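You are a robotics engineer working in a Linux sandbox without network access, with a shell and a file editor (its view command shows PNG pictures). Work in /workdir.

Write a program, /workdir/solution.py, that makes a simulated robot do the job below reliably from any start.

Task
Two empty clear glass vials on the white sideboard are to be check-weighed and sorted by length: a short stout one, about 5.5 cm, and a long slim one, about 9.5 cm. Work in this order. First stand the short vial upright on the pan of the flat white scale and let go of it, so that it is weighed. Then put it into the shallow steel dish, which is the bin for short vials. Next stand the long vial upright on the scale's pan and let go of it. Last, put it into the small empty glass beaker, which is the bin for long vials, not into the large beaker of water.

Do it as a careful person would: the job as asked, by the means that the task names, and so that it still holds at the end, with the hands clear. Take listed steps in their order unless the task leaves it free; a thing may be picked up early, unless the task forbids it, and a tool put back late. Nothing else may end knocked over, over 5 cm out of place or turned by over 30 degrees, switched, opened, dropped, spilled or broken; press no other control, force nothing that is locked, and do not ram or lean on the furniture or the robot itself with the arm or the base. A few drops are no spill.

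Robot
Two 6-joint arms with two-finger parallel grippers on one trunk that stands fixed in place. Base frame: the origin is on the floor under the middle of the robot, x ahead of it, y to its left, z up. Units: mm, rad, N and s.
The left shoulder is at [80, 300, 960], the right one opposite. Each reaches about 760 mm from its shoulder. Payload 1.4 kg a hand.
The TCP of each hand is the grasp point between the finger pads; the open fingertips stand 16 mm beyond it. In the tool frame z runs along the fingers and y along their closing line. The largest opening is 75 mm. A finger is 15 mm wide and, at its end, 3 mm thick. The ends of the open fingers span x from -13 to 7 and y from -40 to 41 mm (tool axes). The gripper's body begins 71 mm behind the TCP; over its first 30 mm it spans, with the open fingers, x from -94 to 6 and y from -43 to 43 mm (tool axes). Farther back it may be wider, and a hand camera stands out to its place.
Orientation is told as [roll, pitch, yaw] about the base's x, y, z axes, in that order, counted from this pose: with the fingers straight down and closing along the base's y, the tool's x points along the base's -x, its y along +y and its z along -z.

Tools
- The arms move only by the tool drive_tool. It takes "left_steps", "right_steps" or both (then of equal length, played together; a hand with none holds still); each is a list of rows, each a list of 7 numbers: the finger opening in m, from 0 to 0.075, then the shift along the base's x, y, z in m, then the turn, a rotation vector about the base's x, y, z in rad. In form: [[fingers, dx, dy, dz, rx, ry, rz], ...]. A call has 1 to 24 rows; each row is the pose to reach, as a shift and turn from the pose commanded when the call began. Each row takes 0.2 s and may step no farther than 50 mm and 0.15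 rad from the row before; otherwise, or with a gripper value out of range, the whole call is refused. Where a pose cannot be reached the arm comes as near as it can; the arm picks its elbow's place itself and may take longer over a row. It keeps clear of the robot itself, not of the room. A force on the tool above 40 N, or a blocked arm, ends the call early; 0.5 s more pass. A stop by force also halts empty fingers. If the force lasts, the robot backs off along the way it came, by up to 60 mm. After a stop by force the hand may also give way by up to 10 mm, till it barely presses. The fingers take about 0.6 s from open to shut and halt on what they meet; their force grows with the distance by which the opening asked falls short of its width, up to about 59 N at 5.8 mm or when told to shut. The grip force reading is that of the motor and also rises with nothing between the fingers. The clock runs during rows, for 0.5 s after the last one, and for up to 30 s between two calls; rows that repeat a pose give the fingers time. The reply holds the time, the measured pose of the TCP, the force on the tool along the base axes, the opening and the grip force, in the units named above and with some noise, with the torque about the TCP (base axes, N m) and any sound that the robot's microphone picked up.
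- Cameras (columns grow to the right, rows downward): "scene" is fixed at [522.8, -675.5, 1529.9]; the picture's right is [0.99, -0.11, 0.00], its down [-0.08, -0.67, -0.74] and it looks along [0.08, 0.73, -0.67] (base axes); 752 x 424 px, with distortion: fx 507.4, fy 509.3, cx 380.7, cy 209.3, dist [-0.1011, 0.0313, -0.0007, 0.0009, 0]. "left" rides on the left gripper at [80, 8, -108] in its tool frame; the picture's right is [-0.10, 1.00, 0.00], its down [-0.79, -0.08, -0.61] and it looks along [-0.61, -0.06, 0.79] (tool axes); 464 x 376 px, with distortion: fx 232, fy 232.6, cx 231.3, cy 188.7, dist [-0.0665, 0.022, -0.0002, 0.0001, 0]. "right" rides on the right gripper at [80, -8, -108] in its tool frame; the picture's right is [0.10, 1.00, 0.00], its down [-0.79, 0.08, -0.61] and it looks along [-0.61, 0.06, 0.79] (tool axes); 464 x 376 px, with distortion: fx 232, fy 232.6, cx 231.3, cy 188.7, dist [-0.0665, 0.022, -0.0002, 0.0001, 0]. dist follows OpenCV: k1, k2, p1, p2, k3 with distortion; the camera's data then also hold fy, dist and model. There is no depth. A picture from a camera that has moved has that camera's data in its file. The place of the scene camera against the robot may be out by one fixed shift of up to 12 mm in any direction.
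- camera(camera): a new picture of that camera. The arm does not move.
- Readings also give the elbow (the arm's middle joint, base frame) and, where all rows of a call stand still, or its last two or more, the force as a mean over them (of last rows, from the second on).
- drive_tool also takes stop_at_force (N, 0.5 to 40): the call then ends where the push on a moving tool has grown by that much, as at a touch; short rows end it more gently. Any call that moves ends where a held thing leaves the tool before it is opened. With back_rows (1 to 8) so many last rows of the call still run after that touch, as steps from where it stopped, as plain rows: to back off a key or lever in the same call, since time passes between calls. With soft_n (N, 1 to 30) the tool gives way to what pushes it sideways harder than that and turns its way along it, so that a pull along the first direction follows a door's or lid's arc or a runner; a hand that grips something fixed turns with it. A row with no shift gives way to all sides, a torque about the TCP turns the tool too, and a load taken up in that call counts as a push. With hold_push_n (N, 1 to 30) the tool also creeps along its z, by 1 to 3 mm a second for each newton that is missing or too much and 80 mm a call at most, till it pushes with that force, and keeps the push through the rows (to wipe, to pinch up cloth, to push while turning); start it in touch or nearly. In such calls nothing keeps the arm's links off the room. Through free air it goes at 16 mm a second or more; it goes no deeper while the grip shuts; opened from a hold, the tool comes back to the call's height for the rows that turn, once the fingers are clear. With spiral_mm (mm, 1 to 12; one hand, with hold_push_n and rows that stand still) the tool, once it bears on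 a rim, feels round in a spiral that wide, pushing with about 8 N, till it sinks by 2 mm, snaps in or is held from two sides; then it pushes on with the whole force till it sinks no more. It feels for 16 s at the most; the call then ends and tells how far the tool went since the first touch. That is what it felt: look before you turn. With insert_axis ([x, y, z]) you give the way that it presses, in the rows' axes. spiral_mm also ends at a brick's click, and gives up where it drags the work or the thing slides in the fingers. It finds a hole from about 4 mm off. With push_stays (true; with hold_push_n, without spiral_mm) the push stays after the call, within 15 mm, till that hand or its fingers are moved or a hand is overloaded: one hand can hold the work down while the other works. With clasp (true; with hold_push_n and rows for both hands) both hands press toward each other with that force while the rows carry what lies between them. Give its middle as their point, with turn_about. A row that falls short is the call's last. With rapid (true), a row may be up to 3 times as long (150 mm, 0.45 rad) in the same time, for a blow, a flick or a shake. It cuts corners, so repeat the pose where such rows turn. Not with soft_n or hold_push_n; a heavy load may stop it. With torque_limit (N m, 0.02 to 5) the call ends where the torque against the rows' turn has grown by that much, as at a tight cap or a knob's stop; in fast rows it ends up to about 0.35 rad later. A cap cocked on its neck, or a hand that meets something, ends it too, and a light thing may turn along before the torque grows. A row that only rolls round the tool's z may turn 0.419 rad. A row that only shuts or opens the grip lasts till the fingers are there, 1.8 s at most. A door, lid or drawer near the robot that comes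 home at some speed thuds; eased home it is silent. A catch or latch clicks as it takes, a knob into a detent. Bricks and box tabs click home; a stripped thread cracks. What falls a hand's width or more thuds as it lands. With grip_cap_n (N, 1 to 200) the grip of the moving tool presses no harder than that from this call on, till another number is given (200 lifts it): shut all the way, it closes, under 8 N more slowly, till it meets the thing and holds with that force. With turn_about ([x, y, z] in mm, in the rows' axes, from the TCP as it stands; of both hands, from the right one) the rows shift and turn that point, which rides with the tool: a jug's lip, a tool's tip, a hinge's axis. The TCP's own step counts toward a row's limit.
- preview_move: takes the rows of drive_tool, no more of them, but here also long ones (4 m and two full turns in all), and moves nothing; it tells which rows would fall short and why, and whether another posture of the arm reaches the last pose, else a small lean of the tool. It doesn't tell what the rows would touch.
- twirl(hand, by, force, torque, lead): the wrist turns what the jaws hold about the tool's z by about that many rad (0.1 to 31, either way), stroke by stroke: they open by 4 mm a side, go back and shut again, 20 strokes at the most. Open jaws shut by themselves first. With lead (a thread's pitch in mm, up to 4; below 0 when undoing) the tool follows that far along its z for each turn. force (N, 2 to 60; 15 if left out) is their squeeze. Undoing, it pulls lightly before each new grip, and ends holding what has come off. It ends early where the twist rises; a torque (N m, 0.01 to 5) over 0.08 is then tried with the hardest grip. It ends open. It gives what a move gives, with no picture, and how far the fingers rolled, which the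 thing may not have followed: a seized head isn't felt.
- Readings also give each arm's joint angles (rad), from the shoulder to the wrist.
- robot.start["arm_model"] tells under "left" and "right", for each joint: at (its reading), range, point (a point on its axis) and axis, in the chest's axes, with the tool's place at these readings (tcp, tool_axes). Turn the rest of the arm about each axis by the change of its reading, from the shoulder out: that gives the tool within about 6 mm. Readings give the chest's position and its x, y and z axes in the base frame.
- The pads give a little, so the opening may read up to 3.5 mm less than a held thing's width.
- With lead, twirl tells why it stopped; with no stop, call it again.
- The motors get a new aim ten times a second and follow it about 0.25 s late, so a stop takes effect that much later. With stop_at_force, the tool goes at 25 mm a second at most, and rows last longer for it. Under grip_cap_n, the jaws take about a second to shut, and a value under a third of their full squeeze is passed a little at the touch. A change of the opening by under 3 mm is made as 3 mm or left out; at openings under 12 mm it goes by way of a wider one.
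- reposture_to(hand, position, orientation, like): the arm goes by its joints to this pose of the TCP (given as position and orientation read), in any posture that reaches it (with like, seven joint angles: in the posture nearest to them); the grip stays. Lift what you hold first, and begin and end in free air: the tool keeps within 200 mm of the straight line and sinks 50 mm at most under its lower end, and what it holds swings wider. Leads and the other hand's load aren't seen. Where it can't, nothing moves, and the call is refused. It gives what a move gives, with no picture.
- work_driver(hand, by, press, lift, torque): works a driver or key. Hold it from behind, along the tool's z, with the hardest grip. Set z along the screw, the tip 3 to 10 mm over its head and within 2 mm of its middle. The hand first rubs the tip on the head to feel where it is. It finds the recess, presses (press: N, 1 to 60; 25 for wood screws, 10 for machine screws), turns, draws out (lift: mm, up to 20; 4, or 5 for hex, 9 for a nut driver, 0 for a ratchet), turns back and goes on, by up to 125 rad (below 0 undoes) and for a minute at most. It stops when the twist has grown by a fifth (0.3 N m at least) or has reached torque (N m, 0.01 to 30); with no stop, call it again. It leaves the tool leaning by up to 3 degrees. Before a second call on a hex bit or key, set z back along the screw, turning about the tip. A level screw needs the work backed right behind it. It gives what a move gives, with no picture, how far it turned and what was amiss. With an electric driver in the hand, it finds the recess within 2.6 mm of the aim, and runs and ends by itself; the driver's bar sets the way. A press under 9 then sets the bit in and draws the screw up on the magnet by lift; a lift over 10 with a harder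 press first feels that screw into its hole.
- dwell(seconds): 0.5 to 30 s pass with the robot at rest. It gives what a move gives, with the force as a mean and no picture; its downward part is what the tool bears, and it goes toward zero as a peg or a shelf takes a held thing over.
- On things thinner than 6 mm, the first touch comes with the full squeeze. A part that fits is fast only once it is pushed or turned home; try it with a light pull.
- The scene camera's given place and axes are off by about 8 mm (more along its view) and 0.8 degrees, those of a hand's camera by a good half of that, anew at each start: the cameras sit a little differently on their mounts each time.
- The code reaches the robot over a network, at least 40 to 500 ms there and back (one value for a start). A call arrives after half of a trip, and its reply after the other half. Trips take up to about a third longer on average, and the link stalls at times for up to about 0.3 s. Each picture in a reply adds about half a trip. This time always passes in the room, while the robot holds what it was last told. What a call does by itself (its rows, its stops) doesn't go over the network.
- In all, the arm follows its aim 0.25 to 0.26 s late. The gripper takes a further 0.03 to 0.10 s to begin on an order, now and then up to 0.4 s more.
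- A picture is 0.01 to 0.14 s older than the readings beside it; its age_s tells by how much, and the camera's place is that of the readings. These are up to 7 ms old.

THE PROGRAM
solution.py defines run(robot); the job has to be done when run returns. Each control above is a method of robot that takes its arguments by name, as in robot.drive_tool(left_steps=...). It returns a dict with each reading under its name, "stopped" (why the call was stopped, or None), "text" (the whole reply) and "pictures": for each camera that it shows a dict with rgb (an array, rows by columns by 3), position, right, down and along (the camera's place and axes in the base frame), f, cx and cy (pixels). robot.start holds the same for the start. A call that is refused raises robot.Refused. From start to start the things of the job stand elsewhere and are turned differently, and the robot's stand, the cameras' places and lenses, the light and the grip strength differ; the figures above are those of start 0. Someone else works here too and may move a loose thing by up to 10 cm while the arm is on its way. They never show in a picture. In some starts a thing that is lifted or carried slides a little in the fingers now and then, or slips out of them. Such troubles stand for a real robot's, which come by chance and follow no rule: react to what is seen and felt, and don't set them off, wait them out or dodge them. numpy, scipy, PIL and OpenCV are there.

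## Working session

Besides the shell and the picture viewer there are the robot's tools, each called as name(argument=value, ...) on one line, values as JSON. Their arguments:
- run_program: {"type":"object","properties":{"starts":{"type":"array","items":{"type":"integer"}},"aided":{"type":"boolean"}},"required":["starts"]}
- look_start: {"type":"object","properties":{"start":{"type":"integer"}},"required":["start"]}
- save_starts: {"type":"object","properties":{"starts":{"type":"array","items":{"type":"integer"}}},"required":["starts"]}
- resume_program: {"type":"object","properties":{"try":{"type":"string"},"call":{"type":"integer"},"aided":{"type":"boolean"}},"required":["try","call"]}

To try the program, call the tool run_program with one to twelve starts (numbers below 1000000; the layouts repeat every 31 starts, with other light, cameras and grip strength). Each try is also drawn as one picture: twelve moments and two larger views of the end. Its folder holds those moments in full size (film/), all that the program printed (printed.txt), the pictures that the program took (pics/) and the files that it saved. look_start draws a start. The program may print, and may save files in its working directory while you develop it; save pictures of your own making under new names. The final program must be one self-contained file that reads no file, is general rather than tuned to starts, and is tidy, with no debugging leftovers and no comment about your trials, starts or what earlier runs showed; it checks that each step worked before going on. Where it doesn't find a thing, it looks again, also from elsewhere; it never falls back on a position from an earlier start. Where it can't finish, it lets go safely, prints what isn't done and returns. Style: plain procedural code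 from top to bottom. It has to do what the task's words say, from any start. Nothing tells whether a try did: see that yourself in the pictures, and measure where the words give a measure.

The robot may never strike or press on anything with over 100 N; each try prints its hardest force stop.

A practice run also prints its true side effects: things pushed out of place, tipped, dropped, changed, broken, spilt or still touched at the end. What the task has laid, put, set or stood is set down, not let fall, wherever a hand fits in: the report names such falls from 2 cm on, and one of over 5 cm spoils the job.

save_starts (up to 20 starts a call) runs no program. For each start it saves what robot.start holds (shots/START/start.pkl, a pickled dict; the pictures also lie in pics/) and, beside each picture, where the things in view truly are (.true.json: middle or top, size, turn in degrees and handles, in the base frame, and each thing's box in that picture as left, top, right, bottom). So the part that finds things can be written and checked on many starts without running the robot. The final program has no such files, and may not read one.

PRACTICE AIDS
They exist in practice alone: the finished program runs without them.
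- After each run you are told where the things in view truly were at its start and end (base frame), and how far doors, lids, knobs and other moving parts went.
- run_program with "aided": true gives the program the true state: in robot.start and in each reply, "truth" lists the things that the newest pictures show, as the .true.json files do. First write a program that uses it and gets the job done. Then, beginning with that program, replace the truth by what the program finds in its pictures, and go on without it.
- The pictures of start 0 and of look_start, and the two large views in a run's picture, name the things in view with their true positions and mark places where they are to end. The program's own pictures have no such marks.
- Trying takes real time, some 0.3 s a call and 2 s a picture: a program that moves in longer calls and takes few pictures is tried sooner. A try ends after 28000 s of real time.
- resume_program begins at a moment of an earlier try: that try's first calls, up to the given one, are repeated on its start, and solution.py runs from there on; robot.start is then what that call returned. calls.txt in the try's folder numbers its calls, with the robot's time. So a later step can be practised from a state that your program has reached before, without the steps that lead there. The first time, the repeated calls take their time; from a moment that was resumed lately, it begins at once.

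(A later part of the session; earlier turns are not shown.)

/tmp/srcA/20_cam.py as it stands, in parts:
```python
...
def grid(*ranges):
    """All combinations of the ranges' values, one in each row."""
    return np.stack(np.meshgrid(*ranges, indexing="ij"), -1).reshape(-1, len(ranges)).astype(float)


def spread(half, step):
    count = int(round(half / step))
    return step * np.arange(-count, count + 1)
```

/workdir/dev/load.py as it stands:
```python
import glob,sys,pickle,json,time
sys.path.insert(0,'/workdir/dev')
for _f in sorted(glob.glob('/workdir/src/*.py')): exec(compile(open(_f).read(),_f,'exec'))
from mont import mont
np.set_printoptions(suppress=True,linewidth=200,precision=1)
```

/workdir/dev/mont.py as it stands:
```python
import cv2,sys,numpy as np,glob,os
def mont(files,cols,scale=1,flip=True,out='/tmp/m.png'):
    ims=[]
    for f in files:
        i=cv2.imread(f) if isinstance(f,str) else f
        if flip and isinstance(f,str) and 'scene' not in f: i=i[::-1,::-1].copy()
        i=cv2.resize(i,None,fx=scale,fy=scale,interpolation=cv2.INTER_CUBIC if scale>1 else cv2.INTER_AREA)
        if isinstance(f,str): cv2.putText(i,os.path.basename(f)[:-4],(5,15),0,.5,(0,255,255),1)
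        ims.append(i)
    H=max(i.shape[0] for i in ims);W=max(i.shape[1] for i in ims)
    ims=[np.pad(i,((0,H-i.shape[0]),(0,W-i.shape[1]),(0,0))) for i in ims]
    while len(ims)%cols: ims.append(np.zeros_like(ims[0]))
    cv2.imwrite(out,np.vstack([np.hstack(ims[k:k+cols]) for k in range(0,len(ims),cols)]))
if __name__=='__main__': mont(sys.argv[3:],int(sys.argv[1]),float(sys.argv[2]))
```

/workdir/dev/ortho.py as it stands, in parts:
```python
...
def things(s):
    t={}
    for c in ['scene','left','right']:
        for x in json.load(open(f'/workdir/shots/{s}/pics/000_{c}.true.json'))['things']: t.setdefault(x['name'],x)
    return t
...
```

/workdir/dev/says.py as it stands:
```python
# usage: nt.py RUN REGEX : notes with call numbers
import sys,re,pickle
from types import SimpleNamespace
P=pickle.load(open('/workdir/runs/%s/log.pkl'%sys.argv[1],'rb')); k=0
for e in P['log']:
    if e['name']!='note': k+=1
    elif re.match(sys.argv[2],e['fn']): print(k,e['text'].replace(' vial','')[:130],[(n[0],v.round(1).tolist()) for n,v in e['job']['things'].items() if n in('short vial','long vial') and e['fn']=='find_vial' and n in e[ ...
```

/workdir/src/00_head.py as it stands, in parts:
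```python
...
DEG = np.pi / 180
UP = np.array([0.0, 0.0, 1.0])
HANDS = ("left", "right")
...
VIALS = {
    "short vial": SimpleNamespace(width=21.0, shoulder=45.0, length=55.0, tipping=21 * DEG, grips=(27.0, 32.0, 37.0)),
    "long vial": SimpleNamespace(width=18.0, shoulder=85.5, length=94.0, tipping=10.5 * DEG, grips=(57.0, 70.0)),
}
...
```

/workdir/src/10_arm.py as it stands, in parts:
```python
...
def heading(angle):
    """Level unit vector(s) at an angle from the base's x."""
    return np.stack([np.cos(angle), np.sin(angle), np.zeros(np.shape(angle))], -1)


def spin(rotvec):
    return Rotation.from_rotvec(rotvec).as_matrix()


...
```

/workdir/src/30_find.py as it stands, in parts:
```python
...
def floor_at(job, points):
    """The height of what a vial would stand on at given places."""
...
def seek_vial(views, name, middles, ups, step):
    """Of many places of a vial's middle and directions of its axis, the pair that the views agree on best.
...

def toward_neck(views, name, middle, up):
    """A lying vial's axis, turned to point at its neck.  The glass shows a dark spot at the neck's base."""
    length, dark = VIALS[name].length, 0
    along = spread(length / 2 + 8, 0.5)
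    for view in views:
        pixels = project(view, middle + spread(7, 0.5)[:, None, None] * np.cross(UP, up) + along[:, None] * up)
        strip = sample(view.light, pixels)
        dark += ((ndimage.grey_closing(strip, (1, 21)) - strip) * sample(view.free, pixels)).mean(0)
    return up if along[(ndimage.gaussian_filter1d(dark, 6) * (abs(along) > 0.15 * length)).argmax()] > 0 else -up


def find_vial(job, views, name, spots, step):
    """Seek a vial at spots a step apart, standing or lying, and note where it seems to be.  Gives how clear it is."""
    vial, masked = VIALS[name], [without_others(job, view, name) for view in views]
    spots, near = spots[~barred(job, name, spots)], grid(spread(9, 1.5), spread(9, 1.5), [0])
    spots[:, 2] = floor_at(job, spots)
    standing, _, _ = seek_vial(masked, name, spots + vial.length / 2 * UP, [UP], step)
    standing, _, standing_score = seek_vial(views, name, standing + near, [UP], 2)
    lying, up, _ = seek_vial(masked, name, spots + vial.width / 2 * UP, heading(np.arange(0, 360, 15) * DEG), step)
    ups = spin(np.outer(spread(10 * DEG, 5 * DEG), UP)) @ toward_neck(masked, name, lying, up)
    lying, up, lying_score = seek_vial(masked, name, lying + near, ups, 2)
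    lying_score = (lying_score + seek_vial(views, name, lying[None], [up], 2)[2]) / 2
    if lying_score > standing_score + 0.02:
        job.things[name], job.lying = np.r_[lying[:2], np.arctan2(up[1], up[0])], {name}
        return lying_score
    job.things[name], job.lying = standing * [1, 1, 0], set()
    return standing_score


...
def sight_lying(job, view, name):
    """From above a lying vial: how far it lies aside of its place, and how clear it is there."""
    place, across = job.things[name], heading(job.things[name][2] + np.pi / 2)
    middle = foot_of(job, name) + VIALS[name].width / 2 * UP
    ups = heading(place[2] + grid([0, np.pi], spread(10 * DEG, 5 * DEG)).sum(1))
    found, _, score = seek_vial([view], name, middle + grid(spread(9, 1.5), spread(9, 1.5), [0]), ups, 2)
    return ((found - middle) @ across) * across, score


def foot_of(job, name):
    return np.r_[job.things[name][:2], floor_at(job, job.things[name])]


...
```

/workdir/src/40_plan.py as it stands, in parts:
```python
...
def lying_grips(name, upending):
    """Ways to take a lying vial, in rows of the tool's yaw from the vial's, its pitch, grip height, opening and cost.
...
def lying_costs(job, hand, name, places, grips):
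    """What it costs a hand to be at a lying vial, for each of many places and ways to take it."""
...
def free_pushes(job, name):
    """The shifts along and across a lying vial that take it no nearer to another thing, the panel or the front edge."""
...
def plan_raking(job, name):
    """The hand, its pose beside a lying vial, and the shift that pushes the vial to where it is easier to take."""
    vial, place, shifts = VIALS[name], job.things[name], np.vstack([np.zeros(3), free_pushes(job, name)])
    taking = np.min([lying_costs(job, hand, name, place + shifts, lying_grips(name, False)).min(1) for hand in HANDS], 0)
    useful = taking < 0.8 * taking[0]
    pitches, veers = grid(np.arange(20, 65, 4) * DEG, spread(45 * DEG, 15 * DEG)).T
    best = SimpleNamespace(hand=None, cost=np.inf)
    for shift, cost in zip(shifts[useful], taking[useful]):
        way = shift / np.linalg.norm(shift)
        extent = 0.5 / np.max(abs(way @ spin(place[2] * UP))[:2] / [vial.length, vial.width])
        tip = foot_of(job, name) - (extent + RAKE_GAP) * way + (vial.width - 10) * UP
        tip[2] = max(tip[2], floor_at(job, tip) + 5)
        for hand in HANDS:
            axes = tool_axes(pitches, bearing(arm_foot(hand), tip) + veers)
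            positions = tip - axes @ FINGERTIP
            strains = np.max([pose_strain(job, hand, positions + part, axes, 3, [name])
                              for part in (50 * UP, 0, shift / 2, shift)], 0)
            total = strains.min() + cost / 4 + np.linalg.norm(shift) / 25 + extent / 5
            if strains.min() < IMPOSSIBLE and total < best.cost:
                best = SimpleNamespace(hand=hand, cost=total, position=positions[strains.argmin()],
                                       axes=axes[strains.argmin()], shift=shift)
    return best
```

```bash
cd /workdir; cat dev/exams2.py | head -40; python3 - <<'EOF'
import pickle
E=pickle.load(open('/tmp/exams.pkl','rb')); print(len(E),E[0].keys(), sum(e['tilt']>45 for e in E))
EOF
cat dev/data.py | head -50
```

```text
# scores of the standing / lying hypotheses in all two-view examinations -> /tmp/hyp_N.pkl
import sys
exec(open('/workdir/dev/data.py').read())
out=[];prev=None; keep=seek_vial; got=[]
def seek_vial(*a): r=keep(*a); got.append(r); return r
for s in shots(*sys.argv[2:]):
    if 'examine' in s.fns and 'look_down_on' in s.fns:
        n=[x for x in s.notes if x['fn']=='find_vial']
        if n and prev is not None:
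            name=n[0]['args'][-1]; t=s.T[TN[name]]; job=s.job; last=job.things[name]*[1,1,0]; got.clear()
            try: find_vial(job,[make_view(p.job,p.hand,p.picture) for p in (prev,s)],name,last+grid(spread(120,4),spread(120,4),[0]))
            except ValueError: prev=s; continue
            true=np.array(t['centre'],float)
            out.append(dict(tag='%s:%d'%(s.run,s.k),name=name,tilt=t['tilt'],z=true[2],inside=abs(last-true)[:2].max()<120,st=got[1][2],lm=got[3][2],lr=got[4][2],ds=np.linalg.norm((got[1][0]-true)[:2]),dl=np.linalg.norm((got[3][0]-true)[:2])))
    prev=s
pickle.dump(out,open('/tmp/hyp_%s.pkl'%sys.argv[1],'wb')); print(len(out))
138 dict_keys(['run', 'k', 'name', 'job', 'shots', 'true', 'tilt', 'yaw']) 113
# shots(pattern): every camera call of dbg runs, with calibrated job snapshot, truth and caller chain
exec(open('/workdir/dev/load.py').read())
import copy,os
TN={'short vial':'short glass vial','long vial':'slim glass vial','dish':'steel dish','beaker':'small beaker','scale':'kitchen scale','large beaker':'large beaker','cleaner':'ultrasonic cleaner'}
def shots(*patterns):
  for pattern in patterns:
    for d in sorted(glob.glob('/workdir/runs/'+pattern)):
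        P=pickle.load(open(d+'/log.pkl','rb')); T={t['name']:t for t in P['start'].get('truth') or []}; reading=P['start']; k=0
        L=P['log']; cal=[e['job'] for e in L if e['name']=='note' and e['fn']=='calibrate'][-1]
        stock=[e['job'] for e in L if e['name']=='note' and e['fn']=='plan_transfer'][0]
        first={}
        for e in L:
            if e['name']!='note':
                for t in e['out'].get('truth') or []: first.setdefault(t['name'],t)
        T={**first,**T}
        for i,e in enumerate(L):
            if e['name']=='note': continue
            k+=1; o=e['out']; T.update({t['name']:t for t in o.get('truth') or []})
            if e['name']!='camera': reading=o; continue
            fns=[s.split(':')[0] for s in e['stack'][:-1]]
            j=copy.deepcopy(e['job']); j['things'].pop('large beaker',0); stock['things'].pop('large beaker',0); job=SimpleNamespace(reading=reading,**{'lying':set(),'missed':[],**j})
            if 'take_stock' in fns:
                job.things=dict(stock['things']); job.front=stock['front']
                for h in HANDS: job.arms[h].offsets=cal['arms'][h].offsets; job.arms[h].mount=cal['arms'][h].mount
            hand=e['kw']['camera']
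            nxt=[]
            for x in L[i+1:]:
                if x['name']!='note': break
                nxt.append(x)
            s=SimpleNamespace(run=d.split('/')[-1].replace('_start','_'),k=k,fns=fns,job=job,hand=hand,T=dict(T),notes=nxt,picture=o['pictures'][hand])
            s.view=lambda s=s: make_view(s.job,s.hand,s.picture)
            s.true=lambda n,s=s: np.r_[s.T[TN[n]]['centre'][:2],s.T[TN[n]].get('yaw',0)*DEG]
            held=[a.held for a in job.arms.values() if a.held]; s.held=held[0] if held else None
            yield s
```

```bash
cd /workdir; mkdir -p dev/old9; cp src/*.py dev/old9/
python3 - <<'EOF'
p='src/30_find.py'; s=open(p).read()
old=s[s.index("    ups = spin(np.outer(spread(10 * DEG, 5 * DEG), UP)) @ toward_neck(masked, name, lying, up)\n"):s.index("        return lying_score\n")]
new='''    lying, up, lying_score = seek_vial(masked, name, lying + near, nearly_along(up), 2)
    lying_score = (lying_score + seek_vial(views, name, lying[None], [up], 2)[2]) / 2
    if lying_score > standing_score + 0.02:
        up = toward_neck(masked, name, lying, up)
        job.things[name], job.lying = np.r_[lying[:2], np.arctan2(up[1], up[0])], {name}
'''
s=s.replace(old,new)
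s=s.replace('''def toward_neck(''','''def nearly_along(axis):
    """Level directions close to an axis, either way round."""
    return spin(np.outer(grid([0, np.pi], spread(10 * DEG, 5 * DEG)).sum(1), UP)) @ axis


def toward_neck(''')
old=s[s.index("    place, across = job.things[name], heading(job.things[name][2] + np.pi / 2)\n"):s.index("    return ((found - middle) @ across) * across, score")]
new='''    along, across = heading(job.things[name][2] + np.array([0, np.pi / 2]))
    middle = foot_of(job, name) + VIALS[name].width / 2 * UP
    middles = middle + grid(spread(9, 1.5), spread(9, 1.5), [0])
    found, _, score = seek_vial([view], name, middles, nearly_along(along), 2)
'''
s=s.replace(old,new)
open(p,'w').write(s)
p='dev/evalfind.py'; s=open(p).read()
s=s.replace("last+grid(spread(120,4),spread(120,4),[0]))","last+grid(spread(120,4),spread(120,4),[0]),4)")
open(p,'w').write(s)
EOF
(python3 dev/evalfind.py /workdir/dev/old9 exam > /tmp/a.txt 2>&1 &) ; python3 dev/evalfind.py /workdir/src exam; sleep 5; cat /tmp/a.txt
```

```text
exam up [0.2800000011920929, 0.28999999165534973, 0.30000001192092896] lying [0.20999999344348907, 0.2199999988079071, 0.2199999988079071, 0.23000000417232513] 25 66 bad ['013_51:330Lu 0.05@197', '014_44:240Lu 0.03@255', '014_44:244Ll 0.12@23', '014_51:244Ll 0.18@19', '014_51:264Ll 0.08@119', '015_42:43Ll 0.08@60', '015_43:43Ll 0.13@28', '015_43:47Ll 0.07@22', '015_43:66Ll 0.10@30', '015_43:71Ll 0.15@41'] 102s
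exam up [0.2800000011920929, 0.28999999165534973, 0.30000001192092896] lying [0.2199999988079071, 0.2199999988079071, 0.2199999988079071, 0.23000000417232513] 25 66 bad ['013_51:330Lu 0.05@197', '014_44:240Lu 0.03@255', '014_44:244Ll 0.12@21', '014_51:244Ll 0.18@19', '014_51:264Ll 0.08@119', '015_42:43Ll 0.08@60', '015_43:43Ll 0.13@28', '015_43:47Ll 0.07@22', '015_43:66Ll 0.10@30', '015_43:71Ll 0.15@41'] 99s
```

```bash
cd /workdir; cat dev/resume.py | head -30; tail -12 solution.py | cut -c1-200
```

```text
# usage: resume.py 020_start64:64:0 ... -> solution.py that goes on from these camera calls (picked by the robot's time)
import sys,glob,pickle,base64
from types import SimpleNamespace
snaps={}
for a in sys.argv[1:]:
    run,k,step=a.split(':'); k=int(k); P=pickle.load(open('/workdir/runs/%s/log.pkl'%run,'rb')); L=[e for e in P['log'] if e['name']!='note']
    e=L[k-1]; assert e['name']=='camera',[(i+1,x['name']) for i,x in enumerate(L) if x['name']=='camera' and abs(i-k)<8]
    r={a:b for a,b in [x for x in L[:k] if x['name']!='camera'][-1]['out'].items() if a not in('pictures','truth')}
    snaps[(tuple(r['left_position'])+tuple(r['right_position']))]=(e['job'],r,int(step))
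s='\n\n'.join(open(f).read() for f in sorted(glob.glob('/workdir/src/*.py')))
s+='''

import base64,pickle
def run(robot):
    snaps=pickle.loads(base64.b64decode(%r))
    here=robot.dwell(seconds=0.5); now=np.r_[here['left_position'],here['right_position']]
    snap,r,step=snaps[min(snaps,key=lambda k:abs(now-k).max())]
    job=SimpleNamespace(robot=robot,reading=here,missed=[],onward={},**snap)
    name,target=STEPS[step]
    global spot
    real,n=spot,[0]
    def spot(job,hand,thing): return real(job,hand,thing) if thing!=name else False
    print('result',transfer(job,name,target))
_EXTRA=['plan_lying','plan_raking','rake','sight_lying']
'''%base64.b64encode(pickle.dumps(snaps))
s+='\n\n'+open('/workdir/dev/rec.py').read().replace("('cost', 'hand',","('shift', 'cost', 'hand',")
open('/workdir/solution.py','w').write(s); compile(s,'solution.py','exec')
    def _w(job, *a, **k):
        t = _time.process_time(); r = fn(job, *a, **k)
        _LOG.append(dict(name='note', fn=n, args=[x for x in a if isinstance(x, str)], result=_pk.loads(_pk.dumps(r)), job=_snap(job), caller=_sys._getframe(1).f_code.co_name,
                         text='%s %s -> %s %s' % (n, ' '.join(x for x in a if isinstance(x, str)), _fmt(r), '' if _time.process_time() - t < 2 else '%.0fs' % (_time.process_time() - t))))
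        return r
    globals()[n] = _w
for _n in 'examine find_vial in_bin stand_up plan_laying close_on calibrate search find relocate spot sight take plan_transfer plan_setting measure_lean measure_shoulder update_lean update_grip pressi
    if _n in globals(): _wrap(_n)
def run(robot):
    np.set_printoptions(suppress=True, linewidth=200)
    try: _run(_Rec(robot))
    finally: _pk.dump(dict(start=dict(robot.start), log=_LOG), open('log.pkl', 'wb'))
```

```bash
cd /workdir; python3 dev/resume.py 020_start64:64:0 020_start57:165:1; python3 dev/says.py 027_start57 transfer | head -3
```

```text
66 transfer short dish -> False 31s  
```

resume_program(try="020_start57", call=165, aided=true)

```text
start 57: the program ran to its end; ended at 342 s after 11 calls; force stops 0; side effects: none; picture: runs/028_start57/film.png
truly, at the start (base frame, mm): short glass vial middle [535.0, 40.0, 827.0], turned 59.0 degrees; kitchen scale pan top [698.0, -70.0, 818.0], turned -90.0 degrees; return dish top [706.0, 138.0, 804.0], turned 99.0 degrees; slim glass vial middle [546.0, -61.0, 847.0], turned 86.0 degrees; small beaker middle [626.0, -288.0, 836.0], turned 110.0 degrees; kitchen scale tare button middle [594.0, -125.0, 819.0], slid to -0.0 (shut 0.0, open 2.0); cleaner lid middle [696.0, 400.0, 918.0], turned to -0.0 degrees (shut 0.0, open 105.0); ultrasonic cleaner middle [700.0, 400.0, 857.0], turned -90.0 degrees; stock bottle cap middle [730.0, -390.0, 918.0], turned -90.0 degrees; citrus stock bottle middle [730.0, -390.0, 862.0], turned -90.0 degrees; steel dish middle [706.0, 138.0, 811.0], turned 99.0 degrees; kitchen scale middle [680.0, -70.0, 809.0], turned -90.0 degrees; stock bottle cap middle [730.0, -490.0, 918.0], turned -90.0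 degrees; amber stock bottle middle [730.0, -490.0, 862.0], turned -90.0 degrees; large beaker middle [650.0, 590.0, 862.0], turned -90.0 degrees
truly, at the end (base frame, mm): short glass vial middle [706.0, 41.0, 811.0], turned -168.0 degrees; kitchen scale pan top [698.0, -70.0, 818.0], turned -90.0 degrees; return dish top [706.0, 139.0, 804.0], turned 98.0 degrees; slim glass vial middle [546.0, -61.0, 847.0], turned 86.0 degrees; small beaker middle [626.0, -288.0, 836.0], turned 110.0 degrees; steel dish middle [706.0, 139.0, 811.0], turned 98.0 degrees; kitchen scale middle [680.0, -70.0, 809.0], turned -90.0 degrees; kitchen scale tare button middle [594.0, -125.0, 819.0], slid to -0.0 (shut 0.0, open 2.0); top sideboard drawer middle [662.0, 0.0, 630.0], slid to 0.0 (shut 0.0, open 308.0); cleaner plug middle [938.0, 210.0, 950.0], turned -90.0 degrees; ultrasonic cleaner cord middle [880.0, 267.0, 824.0]; stock bottle cap middle [730.0, -390.0, 918.0], turned -90.0 degrees; cleaner lid middle [696.0, 400.0, 918.0], turned to -0.0 degrees (shut 0.0, open 105.0); ultrasonic cleaner middle [700.0, 400.0, 857.0], turned -90.0 degrees; stock bottle cap middle [730.0, -490.0, 918.0], turned -90.0 degrees; citrus stock bottle middle [730.0, -390.0, 862.0], turned -90.0 degrees
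truly, parts that move: kitchen scale tare button slides from 0 (shut) to 2 (open) mm: -0 at the start, -0 to -0 on the way, -0 at the end; cleaner lid turns from 0 (shut) to 105 (open) degrees: -0 at the start, -0 to -0 on the way, -0 at the end; top sideboard drawer slides from 0 (shut) to 308 (open) mm: 0 at the start, 0 to 0 on the way, 0 at the end
result False
```

```bash
cd /workdir; python3 dev/says.py 028_start57 'find_vial|rake|plan_raking|stand_up|sight_lying|examine|plan_lying|close_on|transfer' | cut -c1-190 | head -12
cat > /tmp/r.py <<'EOF'
exec(open('/workdir/dev/load.py').read())
P=pickle.load(open('/workdir/runs/028_start57/log.pkl','rb')); n=[e for e in P['log'] if e['name']=='note' and e['fn']=='plan_raking'][-1]
r=[x for x in P['log'] if x['name'] not in('camera','note')][-1]['out']; job=SimpleNamespace(reading=r,**n['job']); name='short vial'
np.set_printoptions(precision=1,suppress=True); print(job.things)
sh=np.vstack([np.zeros(3),free_pushes(job,name)]); place=job.things[name]
t=np.min([lying_costs(job,h,name,place+sh,lying_grips(name,False)).min(1) for h in HANDS],0); print(np.c_[sh[:,:2],t])
EOF
python3 /tmp/r.py
```

```text
7 find_vial short -> 0.17  [('s', [705.5, 38.0, -0.2])] L
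11 find_vial short -> 0.17  [('s', [703.0, 39.5, -0.2])] L
11 examine left short -> True 3s  
11 plan_lying short -> (None [-0.3  0.9  4.5 46.  37.3] False)   
11 plan_raking short -> {hand=None cost=inf}   
11 rake short -> False   
11 stand_up short -> False   
11 transfer short dish -> False 7s  
{'scale': array([682.1, -69.3,  -0. ]), 'cleaner': array([695.1, 399. ,   0. ]), 'bottle': array([ 736.1, -492. ,    0. ]), 'second bottle': array([ 736.1, -390. ,    0. ]), 'dish': array([706.1, 141.5,   1.7]), 'beaker': array([ 630.1, -285. ,    0. ]), 'long vial': array([548.1, -60. ,   0. ]), 'short vial': array([703. ,  39.5,  -0.2])}
[[    0.      0.    831.3]
 [   24.6    -4.3  2087.6]
 [  -24.6     4.3   289.3]
 [   49.2    -8.7  4929. ]
 [  -49.2     8.7    34.4]
 [   78.8   -13.9  8773.9]
 [  -78.8    13.9    15.2]
 [  108.3   -19.1 13094.9]
 [ -108.3    19.1     9.8]]
```

```bash
cd /workdir; cat src/10_arm.py src/20_cam.py src/35_cal.py; awk 'length>120{print FILENAME": "FNR}' src/*.py; cat dev/build.py
```

```text
# ---------------------------------------------------------------- kinematics and motion

def heading(angle):
    """Level unit vector(s) at an angle from the base's x."""
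    return np.stack([np.cos(angle), np.sin(angle), np.zeros(np.shape(angle))], -1)


def spin(rotvec):
    return Rotation.from_rotvec(rotvec).as_matrix()


def turn_between(start, end):
    return Rotation.from_matrix(end @ start.T).as_rotvec()


def tool_axes(pitch, yaw):
    """Axes of a tool that points along yaw, raised by pitch from straight down, closing level."""
    pitch, yaw = np.broadcast_arrays(pitch, yaw)
    sin, cos, ahead = np.sin(pitch)[..., None], np.cos(pitch)[..., None], heading(yaw)
    return np.stack([-cos * ahead - sin * UP, heading(yaw + np.pi / 2), sin * ahead - cos * UP], -1)


def arm_foot(hand):
    return np.array([60.0, 300.0 * SIDE[hand], 0.0])


def bearing(origin, point):
    offset = np.asarray(point)[..., :2] - origin[:2]
    return np.arctan2(offset[..., 1], offset[..., 0])


def joint_angles(hand, position, axes, offsets=0.0):
    """Joint readings for tool pose(s), and the reach that is left there (below 0: out of reach)."""
    wrist = position + axes @ WRIST_IN_TOOL - arm_foot(hand)
    swing = np.arctan2(wrist[..., 1], wrist[..., 0])
    along, across = (np.einsum("...i,...ij->...j", heading(a), axes) for a in (swing, swing + np.pi / 2))
    slope = np.arctan2(along[..., 2], axes[..., 2, 2]) % (2 * np.pi)
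    out = np.hypot(wrist[..., 0], wrist[..., 1]) - 20 - WRIST_LINK * np.sin(slope)
    rise = wrist[..., 2] - SHOULDER_Z - WRIST_LINK * np.cos(slope)
    span = np.hypot(out, rise)
    bend = np.arccos(np.clip((span ** 2 - UPPER_ARM ** 2 - FOREARM ** 2) / (2 * UPPER_ARM * FOREARM), -1, 1))
    shoulder = np.arctan2(out, rise) - np.arctan2(FOREARM * np.sin(bend), UPPER_ARM + FOREARM * np.cos(bend))
    elbow = bend + ELBOW_BEND
    joints = np.stack([swing, shoulder, elbow, slope - shoulder - elbow,
                       np.arcsin(across[..., 2]), np.arctan2(across[..., 0], across[..., 1])], -1) - offsets
    to_stops = np.minimum(joints - JOINT_LOW, JOINT_HIGH - joints).min(-1)
    return joints, np.minimum(UPPER_ARM + FOREARM - span, 200 * to_stops)


def tool_pose(hand, joints):
    swing, shoulder, elbow, wrist, sideways, roll = joints
    slopes = np.array([shoulder, shoulder + elbow - ELBOW_BEND, shoulder + elbow + wrist])
    links = np.array([UPPER_ARM, FOREARM, WRIST_LINK])
    centre = (arm_foot(hand) + (20 + links @ np.sin(slopes)) * heading(swing)
              + (SHOULDER_Z + links @ np.cos(slopes)) * UP)
    axes = tool_axes(np.pi - slopes[2], swing) @ spin([-sideways, 0, 0]) @ spin([0, 0, roll])
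    return centre - axes @ WRIST_IN_TOOL, axes


def read_pose(job, hand):
    """The tool's pose as the motors tell it."""
    axes = Rotation.from_euler("xyz", job.reading[hand + "_orientation"]).as_matrix() @ FINGERS_DOWN
    return np.array(job.reading[hand + "_position"], float), axes


def read_joints(job, hand):
    return joint_angles(hand, *read_pose(job, hand))[0]


def corrected_pose(arm, joints, offsets):
    """Where the tool is when its joints lie off their readings.  At the arm's first pose its place reads true."""
    position, axes = tool_pose(arm.hand, joints + offsets)
    return position + anchor_shift(arm, offsets), axes


def anchor_shift(arm, offsets):
    return tool_pose(arm.hand, arm.first_joints)[0] - tool_pose(arm.hand, arm.first_joints + offsets)[0]


def true_pose(job, hand):
    return corrected_pose(job.arms[hand], read_joints(job, hand), job.arms[hand].offsets)


def solve(job, hand, position, axes):
    """The joint readings at true pose(s) of the tool, and the reach that is left there."""
    arm = job.arms[hand]
    return joint_angles(hand, position - anchor_shift(arm, arm.offsets), axes, arm.offsets)


def between(poses, step):
    """The poses along straight lines through the given ones, at most a step apart."""
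    positions, turned = [], []
    for (start, start_axes), (end, end_axes) in zip(poses, poses[1:]):
        turn = turn_between(start_axes, end_axes)
        count = int(max(np.linalg.norm(end - start) / step, np.linalg.norm(turn) / min(0.1, step / 200))) + 1
        for share in np.arange(1, count + 1) / count:
            positions.append(start + share * (end - start))
            turned.append(spin(share * turn) @ start_axes)
    return np.array(positions), np.array(turned)


def play(job, hand, aims, **options):
    """Send poses to the arm as rows, and keep track of its aim.  Tells whether all of them were played."""
    arm = job.arms[hand]
    for first in range(0, len(aims), 24):
        batch = aims[first:first + 24]
        rows = [[arm.opening / 1000, *((position - arm.aim[0]) / 1000).tolist(),
                 *turn_between(arm.aim[1], axes).tolist()] for position, axes in batch]
        job.reading = job.robot.drive_tool(**{hand + "_steps": rows}, **options)
        short = re.search(r"out of reach.*?\(row (\d+).*?short by ([\d.]+) mm", job.reading["text"])
        if job.reading["stopped"]:
            arm.aim, arm.way = read_pose(job, hand), np.zeros(6)
        elif short and float(short[2]) < 1:
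            arm.aim = batch[int(short[1]) - 1][0], read_pose(job, hand)[1]
        elif "out of reach" in job.reading["text"]:
            joints = read_joints(job, hand)
            arm.aim = tool_pose(hand, joints + friction_lag(joints, arm.way))
        else:
            arm.aim = batch[-1]
            continue
        return False
    return True


def friction_lag(joints, way):
    """How far friction keeps the joints behind their aim, for their ways of turning from -1 to 1."""
    band = np.array([0.12, 0.45 + 0.6 * np.sin(max(joints[1], 0)), 0.45, 0.35, 0.3, 0.3])
    return (band * way - [0, 0.1, 0.12, 0.05, 0, 0]) * DEG


def paced(path, step):
    """A path of joint angles, split up so that no joint turns fast and the arm comes to rest gently."""
    rows = [path[0]]
    for start, end in zip(path, path[1:]):
        count = int(abs(end - start).max() / (step * DEG / 5)) + 1
        rows += list(np.linspace(start, end, count + 1)[1:])
    return rows[1:-1] + [rows[-2] + share * (rows[-1] - rows[-2]) for share in (0.55, 0.85, 1)]


def move(job, hand, poses, step=30.0):
    """Take the tool through true poses, leading each joint by what its friction holds it back."""
    arm = job.arms[hand]
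    joints = read_joints(job, hand)
    surplus = joint_angles(hand, *arm.aim)[0] - joints - friction_lag(joints, arm.way)
    aims, last = [], arm.aim
    path = solve(job, hand, *between([true_pose(job, hand)] + poses, step))[0]
    for wanted in paced([joints, *np.clip(path, JOINT_LOW + 0.01, JOINT_HIGH - 0.01)], step):
        way = np.clip(arm.way + (wanted - joints) / (0.3 * DEG), -1, 1)
        surplus *= np.exp(-np.linalg.norm(wanted - joints) / (12 * DEG) - 1.5 * abs(way - arm.way).max())
        joints, arm.way = wanted, way
        aim = tool_pose(hand, joints + friction_lag(joints, way) + surplus)
        if np.linalg.norm(aim[0] - last[0]) > 48 or np.linalg.norm(turn_between(last[1], aim[1])) > 0.14:
            aims += zip(*between([last, aim], 30))
        else:
            aims.append(aim)
        last = aim
    return play(job, hand, aims + [last])


def nudge(job, hand, shift):
    """Shift the arm's aim a little, without a lead for friction."""
    position, axes = job.arms[hand].aim
    return play(job, hand, [(position + share * np.clip(shift, -9, 9), axes) for share in (0.6, 1, 1)])


def settle(job, hand, position):
    """Nudge the tool sideways and down onto a place that it has come near.  Gives the shift that remains.

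    Friction makes small moves along the arm or upward erratic, so these are left out.
    """
    across = heading(bearing(arm_foot(hand), position) + np.pi / 2)
    for _ in range(3):
        error = position - true_pose(job, hand)[0]
        if abs(error @ across) < 2 and error[2] > -3:
            break
        nudge(job, hand, (error @ across) * across + min(error[2], 0) * UP)
    return position - true_pose(job, hand)[0]


def set_fingers(job, hand, opening, rows=2, **options):
    """Change the opening with the arm at rest.  Gives the width that the fingers reach."""
    job.arms[hand].opening = float(opening)
    play(job, hand, [job.arms[hand].aim] * rows, **options)
    return job.reading[hand + "_grip_width"]
# ---------------------------------------------------------------- pictures

def blur(image, sigma):
    return cv2.GaussianBlur(image, (0, 0), sigma)


def grain(light):
    """How plain an image is, edges aside; and its edges as vectors at twice their angle, at most 1 long."""
    down, across = np.gradient(light)
    xx, xy, yy = (blur(product, 1.2) for product in (across * across, across * down, down * down))
    least = np.sqrt(np.maximum((xx + yy) / 2 - np.hypot((xx - yy) / 2, xy), 0))
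    return -least, np.array([xx - yy, 2 * xy]) / (xx + yy + 0.02 ** 2)


def free_of_hands(job, view):
    """A map that is 1 wherever neither of the dark grippers hides the room."""
    dark = view.light < np.percentile(view.light, 65) - 0.62
    _, parts = cv2.connectedComponents(cv2.morphologyEx(dark.astype(np.uint8), cv2.MORPH_OPEN, np.ones((3, 3))))
    other = OTHER[view.arm.hand]
    position, axes = true_pose(job, other)
    marks = project(view, position + hand_spheres(other, job.reading[other + "_grip_width"])[:, :3] @ axes.T)
    labels = np.r_[parts[-25:, 190:275].ravel(), sample(np.float32(parts), marks.round())]
    hands = cv2.morphologyEx(np.isin(parts, labels[labels > 0]).astype(np.uint8), cv2.MORPH_CLOSE, np.ones((5, 5)))
    return 1 - cv2.dilate(hands, np.ones((5, 5))).astype(np.float32)


def make_view(job, hand, picture):
    """A hand camera's picture as maps that depend little on the light, with the pose it was taken in."""
    logs = np.log(blur(picture["rgb"].astype(np.float32), 0.6) + 8)
    light, redness = logs.mean(2), blur(logs[..., 0] - logs[..., 1], 0.8)
    left, _, right = np.linalg.svd(np.array([picture["right"], picture["down"], picture["along"]], float).T)
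    position, axes = read_pose(job, hand)
    plainness, edges = grain(light)
    view = placed(SimpleNamespace(
        arm=job.arms[hand], picture=picture, joints=read_joints(job, hand), light=light, plainness=plainness,
        edges=edges, redness=redness, greenness=-redness, warmth=logs[..., 0] - logs[..., 2],
        lens_position=(np.array(picture["position"]) - position) @ axes, lens_axes=axes.T @ left @ right),
        job.arms[hand].offsets)
    view.free = free_of_hands(job, view)
    return view


def look(job, hand):
    return make_view(job, hand, job.robot.camera(camera=hand)["pictures"][hand])


def placed(view, offsets):
    """The view with its camera where it truly is, given the offsets of the arm's joints."""
    position, axes = corrected_pose(view.arm, view.joints, offsets)
    eye = position + axes @ (view.lens_position + view.arm.mount)
    return SimpleNamespace(**{**vars(view), "eye": eye, "axes": axes @ view.lens_axes})


def to_pixels(view, rays):
    """Pixels of directions in the camera's axes; far outside the picture for what it cannot see."""
    picture = view.picture
    depth = np.maximum(rays[..., 2], 1e-3)
    x, y = np.clip(rays[..., 0] / depth, -2, 2), np.clip(rays[..., 1] / depth, -2, 2)
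    square = np.minimum(x * x + y * y, 2)
    bend = 1 + square * (picture["dist"][0] + square * picture["dist"][1])
    return np.stack([picture["f"] * bend * x + picture["cx"], picture["fy"] * bend * y + picture["cy"]], -1)


def project(view, points):
    return to_pixels(view, (points - view.eye.astype(points.dtype)) @ view.axes.astype(points.dtype))


def sample(image, pixels):
    """An image's values at pixels of any array shape; zero outside of it."""
    flat = np.asarray(pixels, np.float32).reshape(-1, 2)
    padded = np.resize(flat, (len(flat) // 1000 + 1, 1000, 2))
    return cv2.remap(image, padded, None, cv2.INTER_LINEAR).ravel()[:len(flat)].reshape(pixels.shape[:-1])


def grid(*ranges):
    """All combinations of the ranges' values, one in each row."""
    return np.stack(np.meshgrid(*ranges, indexing="ij"), -1).reshape(-1, len(ranges)).astype(float)


def spread(half, step):
    count = int(round(half / step))
    return step * np.arange(-count, count + 1)
# ---------------------------------------------------------------- calibration

def calibrate_mount(views):
    """How far the camera sits from its nominal place on the hand, from the tips of the wide open fingers."""
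    light = np.max([view.light - np.percentile(view.light, 65) for view in views], 0)
    dark = cv2.morphologyEx((light < -0.55).astype(np.uint8), cv2.MORPH_OPEN, np.ones((2, 2)))
    _, parts = cv2.connectedComponents(dark)
    gripper = parts == np.bincount(parts[dark > 0]).argmax()
    view, tips = views[-1], []
    nominal = np.array([[4.6, -39.5, 12.9], [4.6, 40.9, 12.9]])
    for column, row in to_pixels(view, (nominal - view.lens_position) @ view.lens_axes).astype(int):
        rows, columns = np.nonzero(gripper[row - 24:row + 30, column - 30:column + 30])
        if not len(rows) or rows.min() == 0:
            return np.zeros(3)
        tips.append([column - 30 + columns[rows <= rows.min() + 4].mean(), row - 24 + rows.min()])
    fit = least_squares(
        lambda mount: (to_pixels(view, (nominal - view.lens_position - mount) @ view.lens_axes) - tips).ravel(),
        np.zeros(3))
    return fit.x if abs(fit.fun).max() < 2.5 else np.zeros(3)


def rough_offsets(views):
    """The offsets of an arm's wrist joints and the x of the sideboard's front, from the top's two long edges."""
    wrists = grid(*[spread(9 * DEG, 1.2 * DEG)] * 3)
    fronts = np.arange(FRONT_NEAREST, FRONT_FARTHEST, 7.0)
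    score = np.zeros((len(wrists), len(fronts))) - 0.004 * ((wrists / (6 * DEG)) ** 2).sum(1)[:, None]
    for view in views:
        base = placed(view, JOINT_SAG)
        probes = [placed(view, JOINT_SAG + DEG * joint) for joint in np.eye(6)[3:]]
        eyes = base.eye + wrists / DEG @ [probe.eye - base.eye for probe in probes]
        axes = spin(wrists / DEG @ [turn_between(base.axes, probe.axes) for probe in probes]) @ base.axes
        for image, depth, limit in ((3 * view.warmth, 0, 0.12), (view.light, TABLE_DEPTH, 0.2)):
            fall = np.clip(-7 * np.gradient(blur(image, 2.5), axis=0), -limit, limit) * (blur(view.free, 3) > 0.97)
            points = grid(fronts + depth, base.eye[1] + spread(400, 32), [TABLE_Z])
            rays = np.float32(points - eyes[:, None]) @ np.float32(axes)
            score += sample(fall, to_pixels(view, rays)).reshape(len(wrists), len(fronts), -1).mean(2)
    best_wrist, best_front = np.unravel_index(score.argmax(), score.shape)
    return JOINT_SAG + np.r_[0, 0, 0, wrists[best_wrist]], fronts[best_front]


def find_edges(view, points, outward, tangents, channels, reach):
    """Seek steps up along 'outward' near model points: their pixels, normals and which ones were found."""
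    pixels = project(view, points)
    along = project(view, points + tangents) - pixels
    normals = np.c_[-along[:, 1], along[:, 0]] / np.maximum(np.linalg.norm(along, axis=1), 1e-9)[:, None]
    normals *= np.sign(((project(view, points + outward) - pixels) * normals).sum(1))[:, None]
    offsets = spread(reach + 1, 0.25)
    probes = pixels[:, None] + normals[:, None] * offsets[:, None]
    values = np.where(channels[:, None], -3 * sample(view.warmth, probes), sample(view.light, probes))
    steps = (values[:, 8:] - values[:, :-8]) * (1 - 0.4 * (offsets[4:-4] / reach) ** 2)
    found = (sample(view.free, probes).min(1) > 0.99) & (steps.max(1) > 0.05)
    return pixels + normals * offsets[4:-4][steps.argmax(1), None], normals, found


def landmark_edges(front, scale):
    """Points on the top's long edges and round the scale's display and button, for find_edges."""
    turn = np.arange(12) * np.pi / 6
    long, short = np.linspace(-26, 26, 8), np.linspace(-8, 8, 4)
    marks = np.vstack([grid([-97, -73], long, [0.3]), grid(short - 85, [-30, 30], [0.3]),
                       [-86, -55, 1.7] + 9.7 * heading(turn)])
    outward = heading(np.r_[[np.pi] * 8, [0] * 8, [-np.pi / 2, np.pi / 2] * 4, turn] + scale[2])
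    edges = grid([front, front + TABLE_DEPTH], spread(480, 16), [TABLE_Z])
    at_front = edges[:, 0] == front
    points = np.vstack([edges, [scale[0], scale[1], PAN_Z] + marks @ spin(scale[2] * UP).T])
    outward = np.vstack([heading(np.where(at_front, 0, np.pi)), outward])
    return points, outward, np.cross(UP, outward), np.r_[at_front, np.zeros(len(marks), bool)]


def refine_offsets(job, views, scales):
    """Fit both arms' joint offsets, the sideboard's front and the scale's place to the edges in all views.

    For each view, 'scales' holds the place where the scale seems to stand in it.
    """
    def placed_by(values, view):
        return placed(view, values[4:].reshape(2, 6)[HANDS.index(view.arm.hand)] * DEG)

    def model(values):
        return landmark_edges(values[0], values[1:4] * [1, 1, DEG])

    def misfit(values):
        points = model(values)[0]
        gaps = [((project(placed_by(values, view), points) - pixels) * normals).sum(1)[found]
                for view, (pixels, normals, found) in zip(views, edges)]
        gaps = np.concatenate(gaps) / softness
        return np.r_[0.5 * softness * np.sign(gaps) * np.sqrt(np.log1p(gaps ** 2)),
                     ((values[4:].reshape(2, 6) * DEG - JOINT_SAG) / JOINT_SCATTER).ravel()]

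    values = np.r_[job.front, job.things["scale"] / [1, 1, DEG],
                   np.concatenate([job.arms[hand].offsets / DEG for hand in HANDS])]
    edges = [find_edges(view, *landmark_edges(job.front, scale), 5) for view, scale in zip(views, scales)]
    for softness, reach in ((6.0, 4), (1.6, 3), (1.2, 3), (1.2, 3)):
        values = least_squares(misfit, values, max_nfev=15).x
        edges = [find_edges(placed_by(values, view), *model(values), reach) for view in views]
    for hand, offsets in zip(HANDS, values[4:].reshape(2, 6)):
        job.arms[hand].offsets = offsets * DEG
    job.front, job.things["scale"] = values[0], values[1:4] * [1, 1, DEG]


def calibrate(job, views):
    """Calibrate both arms on the sideboard's edges and the scale.  Tells whether the scale was found."""
    fronts = []
    for arm in job.arms.values():
        arm.offsets, front = rough_offsets([view for view in views if view.arm is arm])
        fronts.append(front)
    job.front = np.mean(fronts)
    views = [placed(view, view.arm.offsets) for view in views]
    finds = [search(job, [view], "scale", job.front + np.arange(100, 320, 3), spread(360, 3)) for view in views]
    sure = [place for place, score in finds if score > looks("scale").sure]
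    if len(sure) < 2:
        return False
    scale = job.things["scale"] = np.median(sure, 0)
    refine_offsets(job, views, [place if np.linalg.norm(place - scale) < 30 else scale for place, _ in finds])
    return True
src/40_plan.py: 366
import sys,glob
mode=sys.argv[1] if len(sys.argv)>1 else ''
s='\n\n'.join(open(f).read() for f in sorted(glob.glob('/workdir/src/*.py')))
if mode=='aid': s+='\n\n'+open('/workdir/dev/aid.py').read()
if mode=='topple': s+='\n\n'+open('/workdir/dev/topple.py').read()
if mode: s+='\n\n'+open('/workdir/dev/rec.py').read()
open('/workdir/solution.py','w').write(s); compile(s,'solution.py','exec')
```

```bash
cd /workdir; python3 - <<'EOF'
p='src/40_plan.py'; s=open(p).read()
old='''    taking = np.min([lying_costs(job, hand, name, place + shifts, lying_grips(name, False)).min(1) for hand in HANDS], 0)
'''
new='''    grips = lying_grips(name, False)
    taking = np.min([lying_costs(job, hand, name, place + shifts, grips).min(1) for hand in HANDS], 0)
'''
assert old in s; open(p,'w').write(s.replace(old,new))
p='src/10_arm.py'; s=open(p).read()
old='''        job.reading = job.robot.drive_tool(**{hand + "_steps": rows}, **options)
'''
new='''        try:
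            job.reading = job.robot.drive_tool(**{hand + "_steps": rows}, **options)
        except job.robot.Refused:
            return False
'''
assert old in s; open(p,'w').write(s.replace(old,new))
p='src/30_find.py'; s=open(p).read()
old='''    spots[:, 2] = floor_at(job, spots)
    standing, _, _'''
new='''    if not len(spots):
        return 0.0
    spots[:, 2] = floor_at(job, spots)
    standing, _, _'''
assert old in s; open(p,'w').write(s.replace(old,new))
EOF
python3 dev/build.py; python3 - <<'EOF'
import ast,re,collections
s=open('/workdir/solution.py').read(); t=ast.parse(s)
names=[n.name for n in t.body if isinstance(n,ast.FunctionDef)]+[x.id for n in t.body if isinstance(n,ast.Assign) for tt in n.targets for x in ast.walk(tt) if isinstance(x,ast.Name)]
use=collections.Counter(x.id for x in ast.walk(t) if isinstance(x,ast.Name) and isinstance(x.ctx,ast.Load))
print('unused',[n for n in names if not use[n]], 'dups',[n for n,c in collections.Counter(names).items() if c>1])
for f in t.body:
    if isinstance(f,ast.FunctionDef):
        ld={x.id for x in ast.walk(f) if isinstance(x,ast.Name) and isinstance(x.ctx,ast.Load)}
        st={x.id for x in ast.walk(f) if isinstance(x,ast.Name) and isinstance(x.ctx,ast.Store)}|{a.arg for a in f.args.args}
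        u=st-ld-{'_'}
        if u: print(f.name,u)
        sh=st&set(names)
        if sh: print('  shadows',f.name,sh)
print(len(s.splitlines()),max(map(len,s.splitlines())))
EOF
grep -n "class _Rec" -A12 dev/rec.py | cut -c1-200; cat dev/topple.py | cut -c1-200
```

```text
unused ['run'] dups []
1626 120
5:class _Rec:
6-    def __init__(s, robot):
7-        s.r = robot; s.start = robot.start; s.Refused = robot.Refused; s.job = None
8-    def __getattr__(s, name):
9-        def call(**kw):
10-            f = _sys._getframe(1); st = []
11-            while f and f.f_code.co_name != 'run':
12-                if 'job' in f.f_locals: s.job = f.f_locals['job']
13-                if f.f_code.co_name != '_w': st.append('%s:%d' % (f.f_code.co_name, f.f_lineno))
14-                f = f.f_back
15-            out = getattr(s.r, name)(**kw)
16-            _LOG.append(dict(name=name, kw=kw, out=dict(out), stack=st[::-1], job=_snap(s.job)))
17-            return out
# practice only: lose the vial once on every leg, some way into the carry, to exercise the rescue
_hover, _done = hover, set()
def hover(job, held, target):
    import sys
    if (held.name, target) in _done or sys._getframe(1).f_back.f_back.f_code.co_name == 'stand_up': return _hover(job, held, target)
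    rng = np.random.default_rng(int(abs(job.front * 1e6)) % 99991 + len(_done))
    _done.add((held.name, target)); hand = held.hand; arm = job.arms[hand]
    stance, _ = plan_setting(job, held, target)
    goal, gaxes = stance_pose(stance, held.pitch, held.foot)
    global play
    real = play
    def play(job, hand, aims, **o):
        d = np.cumsum([np.linalg.norm(b[0] - a[0]) for a, b in zip(aims, aims[1:])]); k = min(int(np.searchsorted(d, rng.uniform(60, 250))), len(aims) - 4)
        k = max(k, 1); rows = []; aims = aims[:k + 3]
        if len(aims) > 24: real(job, hand, aims[:-20]); k -= len(aims) - 20; aims = aims[-20:]
        for i, (p, R) in enumerate(aims): rows.append([0.0 if i < k else 0.04, *((p - arm.aim[0]) / 1000).tolist(), *turn_between(arm.aim[1], R).tolist()])
        job.reading = job.robot.drive_tool(**{hand + '_steps': rows}); arm.aim = aims[-1]; arm.opening = 40
        real(job, hand, [(arm.aim[0] + [0, 0, z], arm.aim[1]) for z in (15, 30, 40, 40)]); arm.opening = 0; real(job, hand, [arm.aim] * 3)
        return False
    try: travel(job, hand, (goal + way_out(stance, target), gaxes), 20)
    finally: play = real
    return None
_EXTRA = ['plan_lying','plan_raking','rake','sight_lying']
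```

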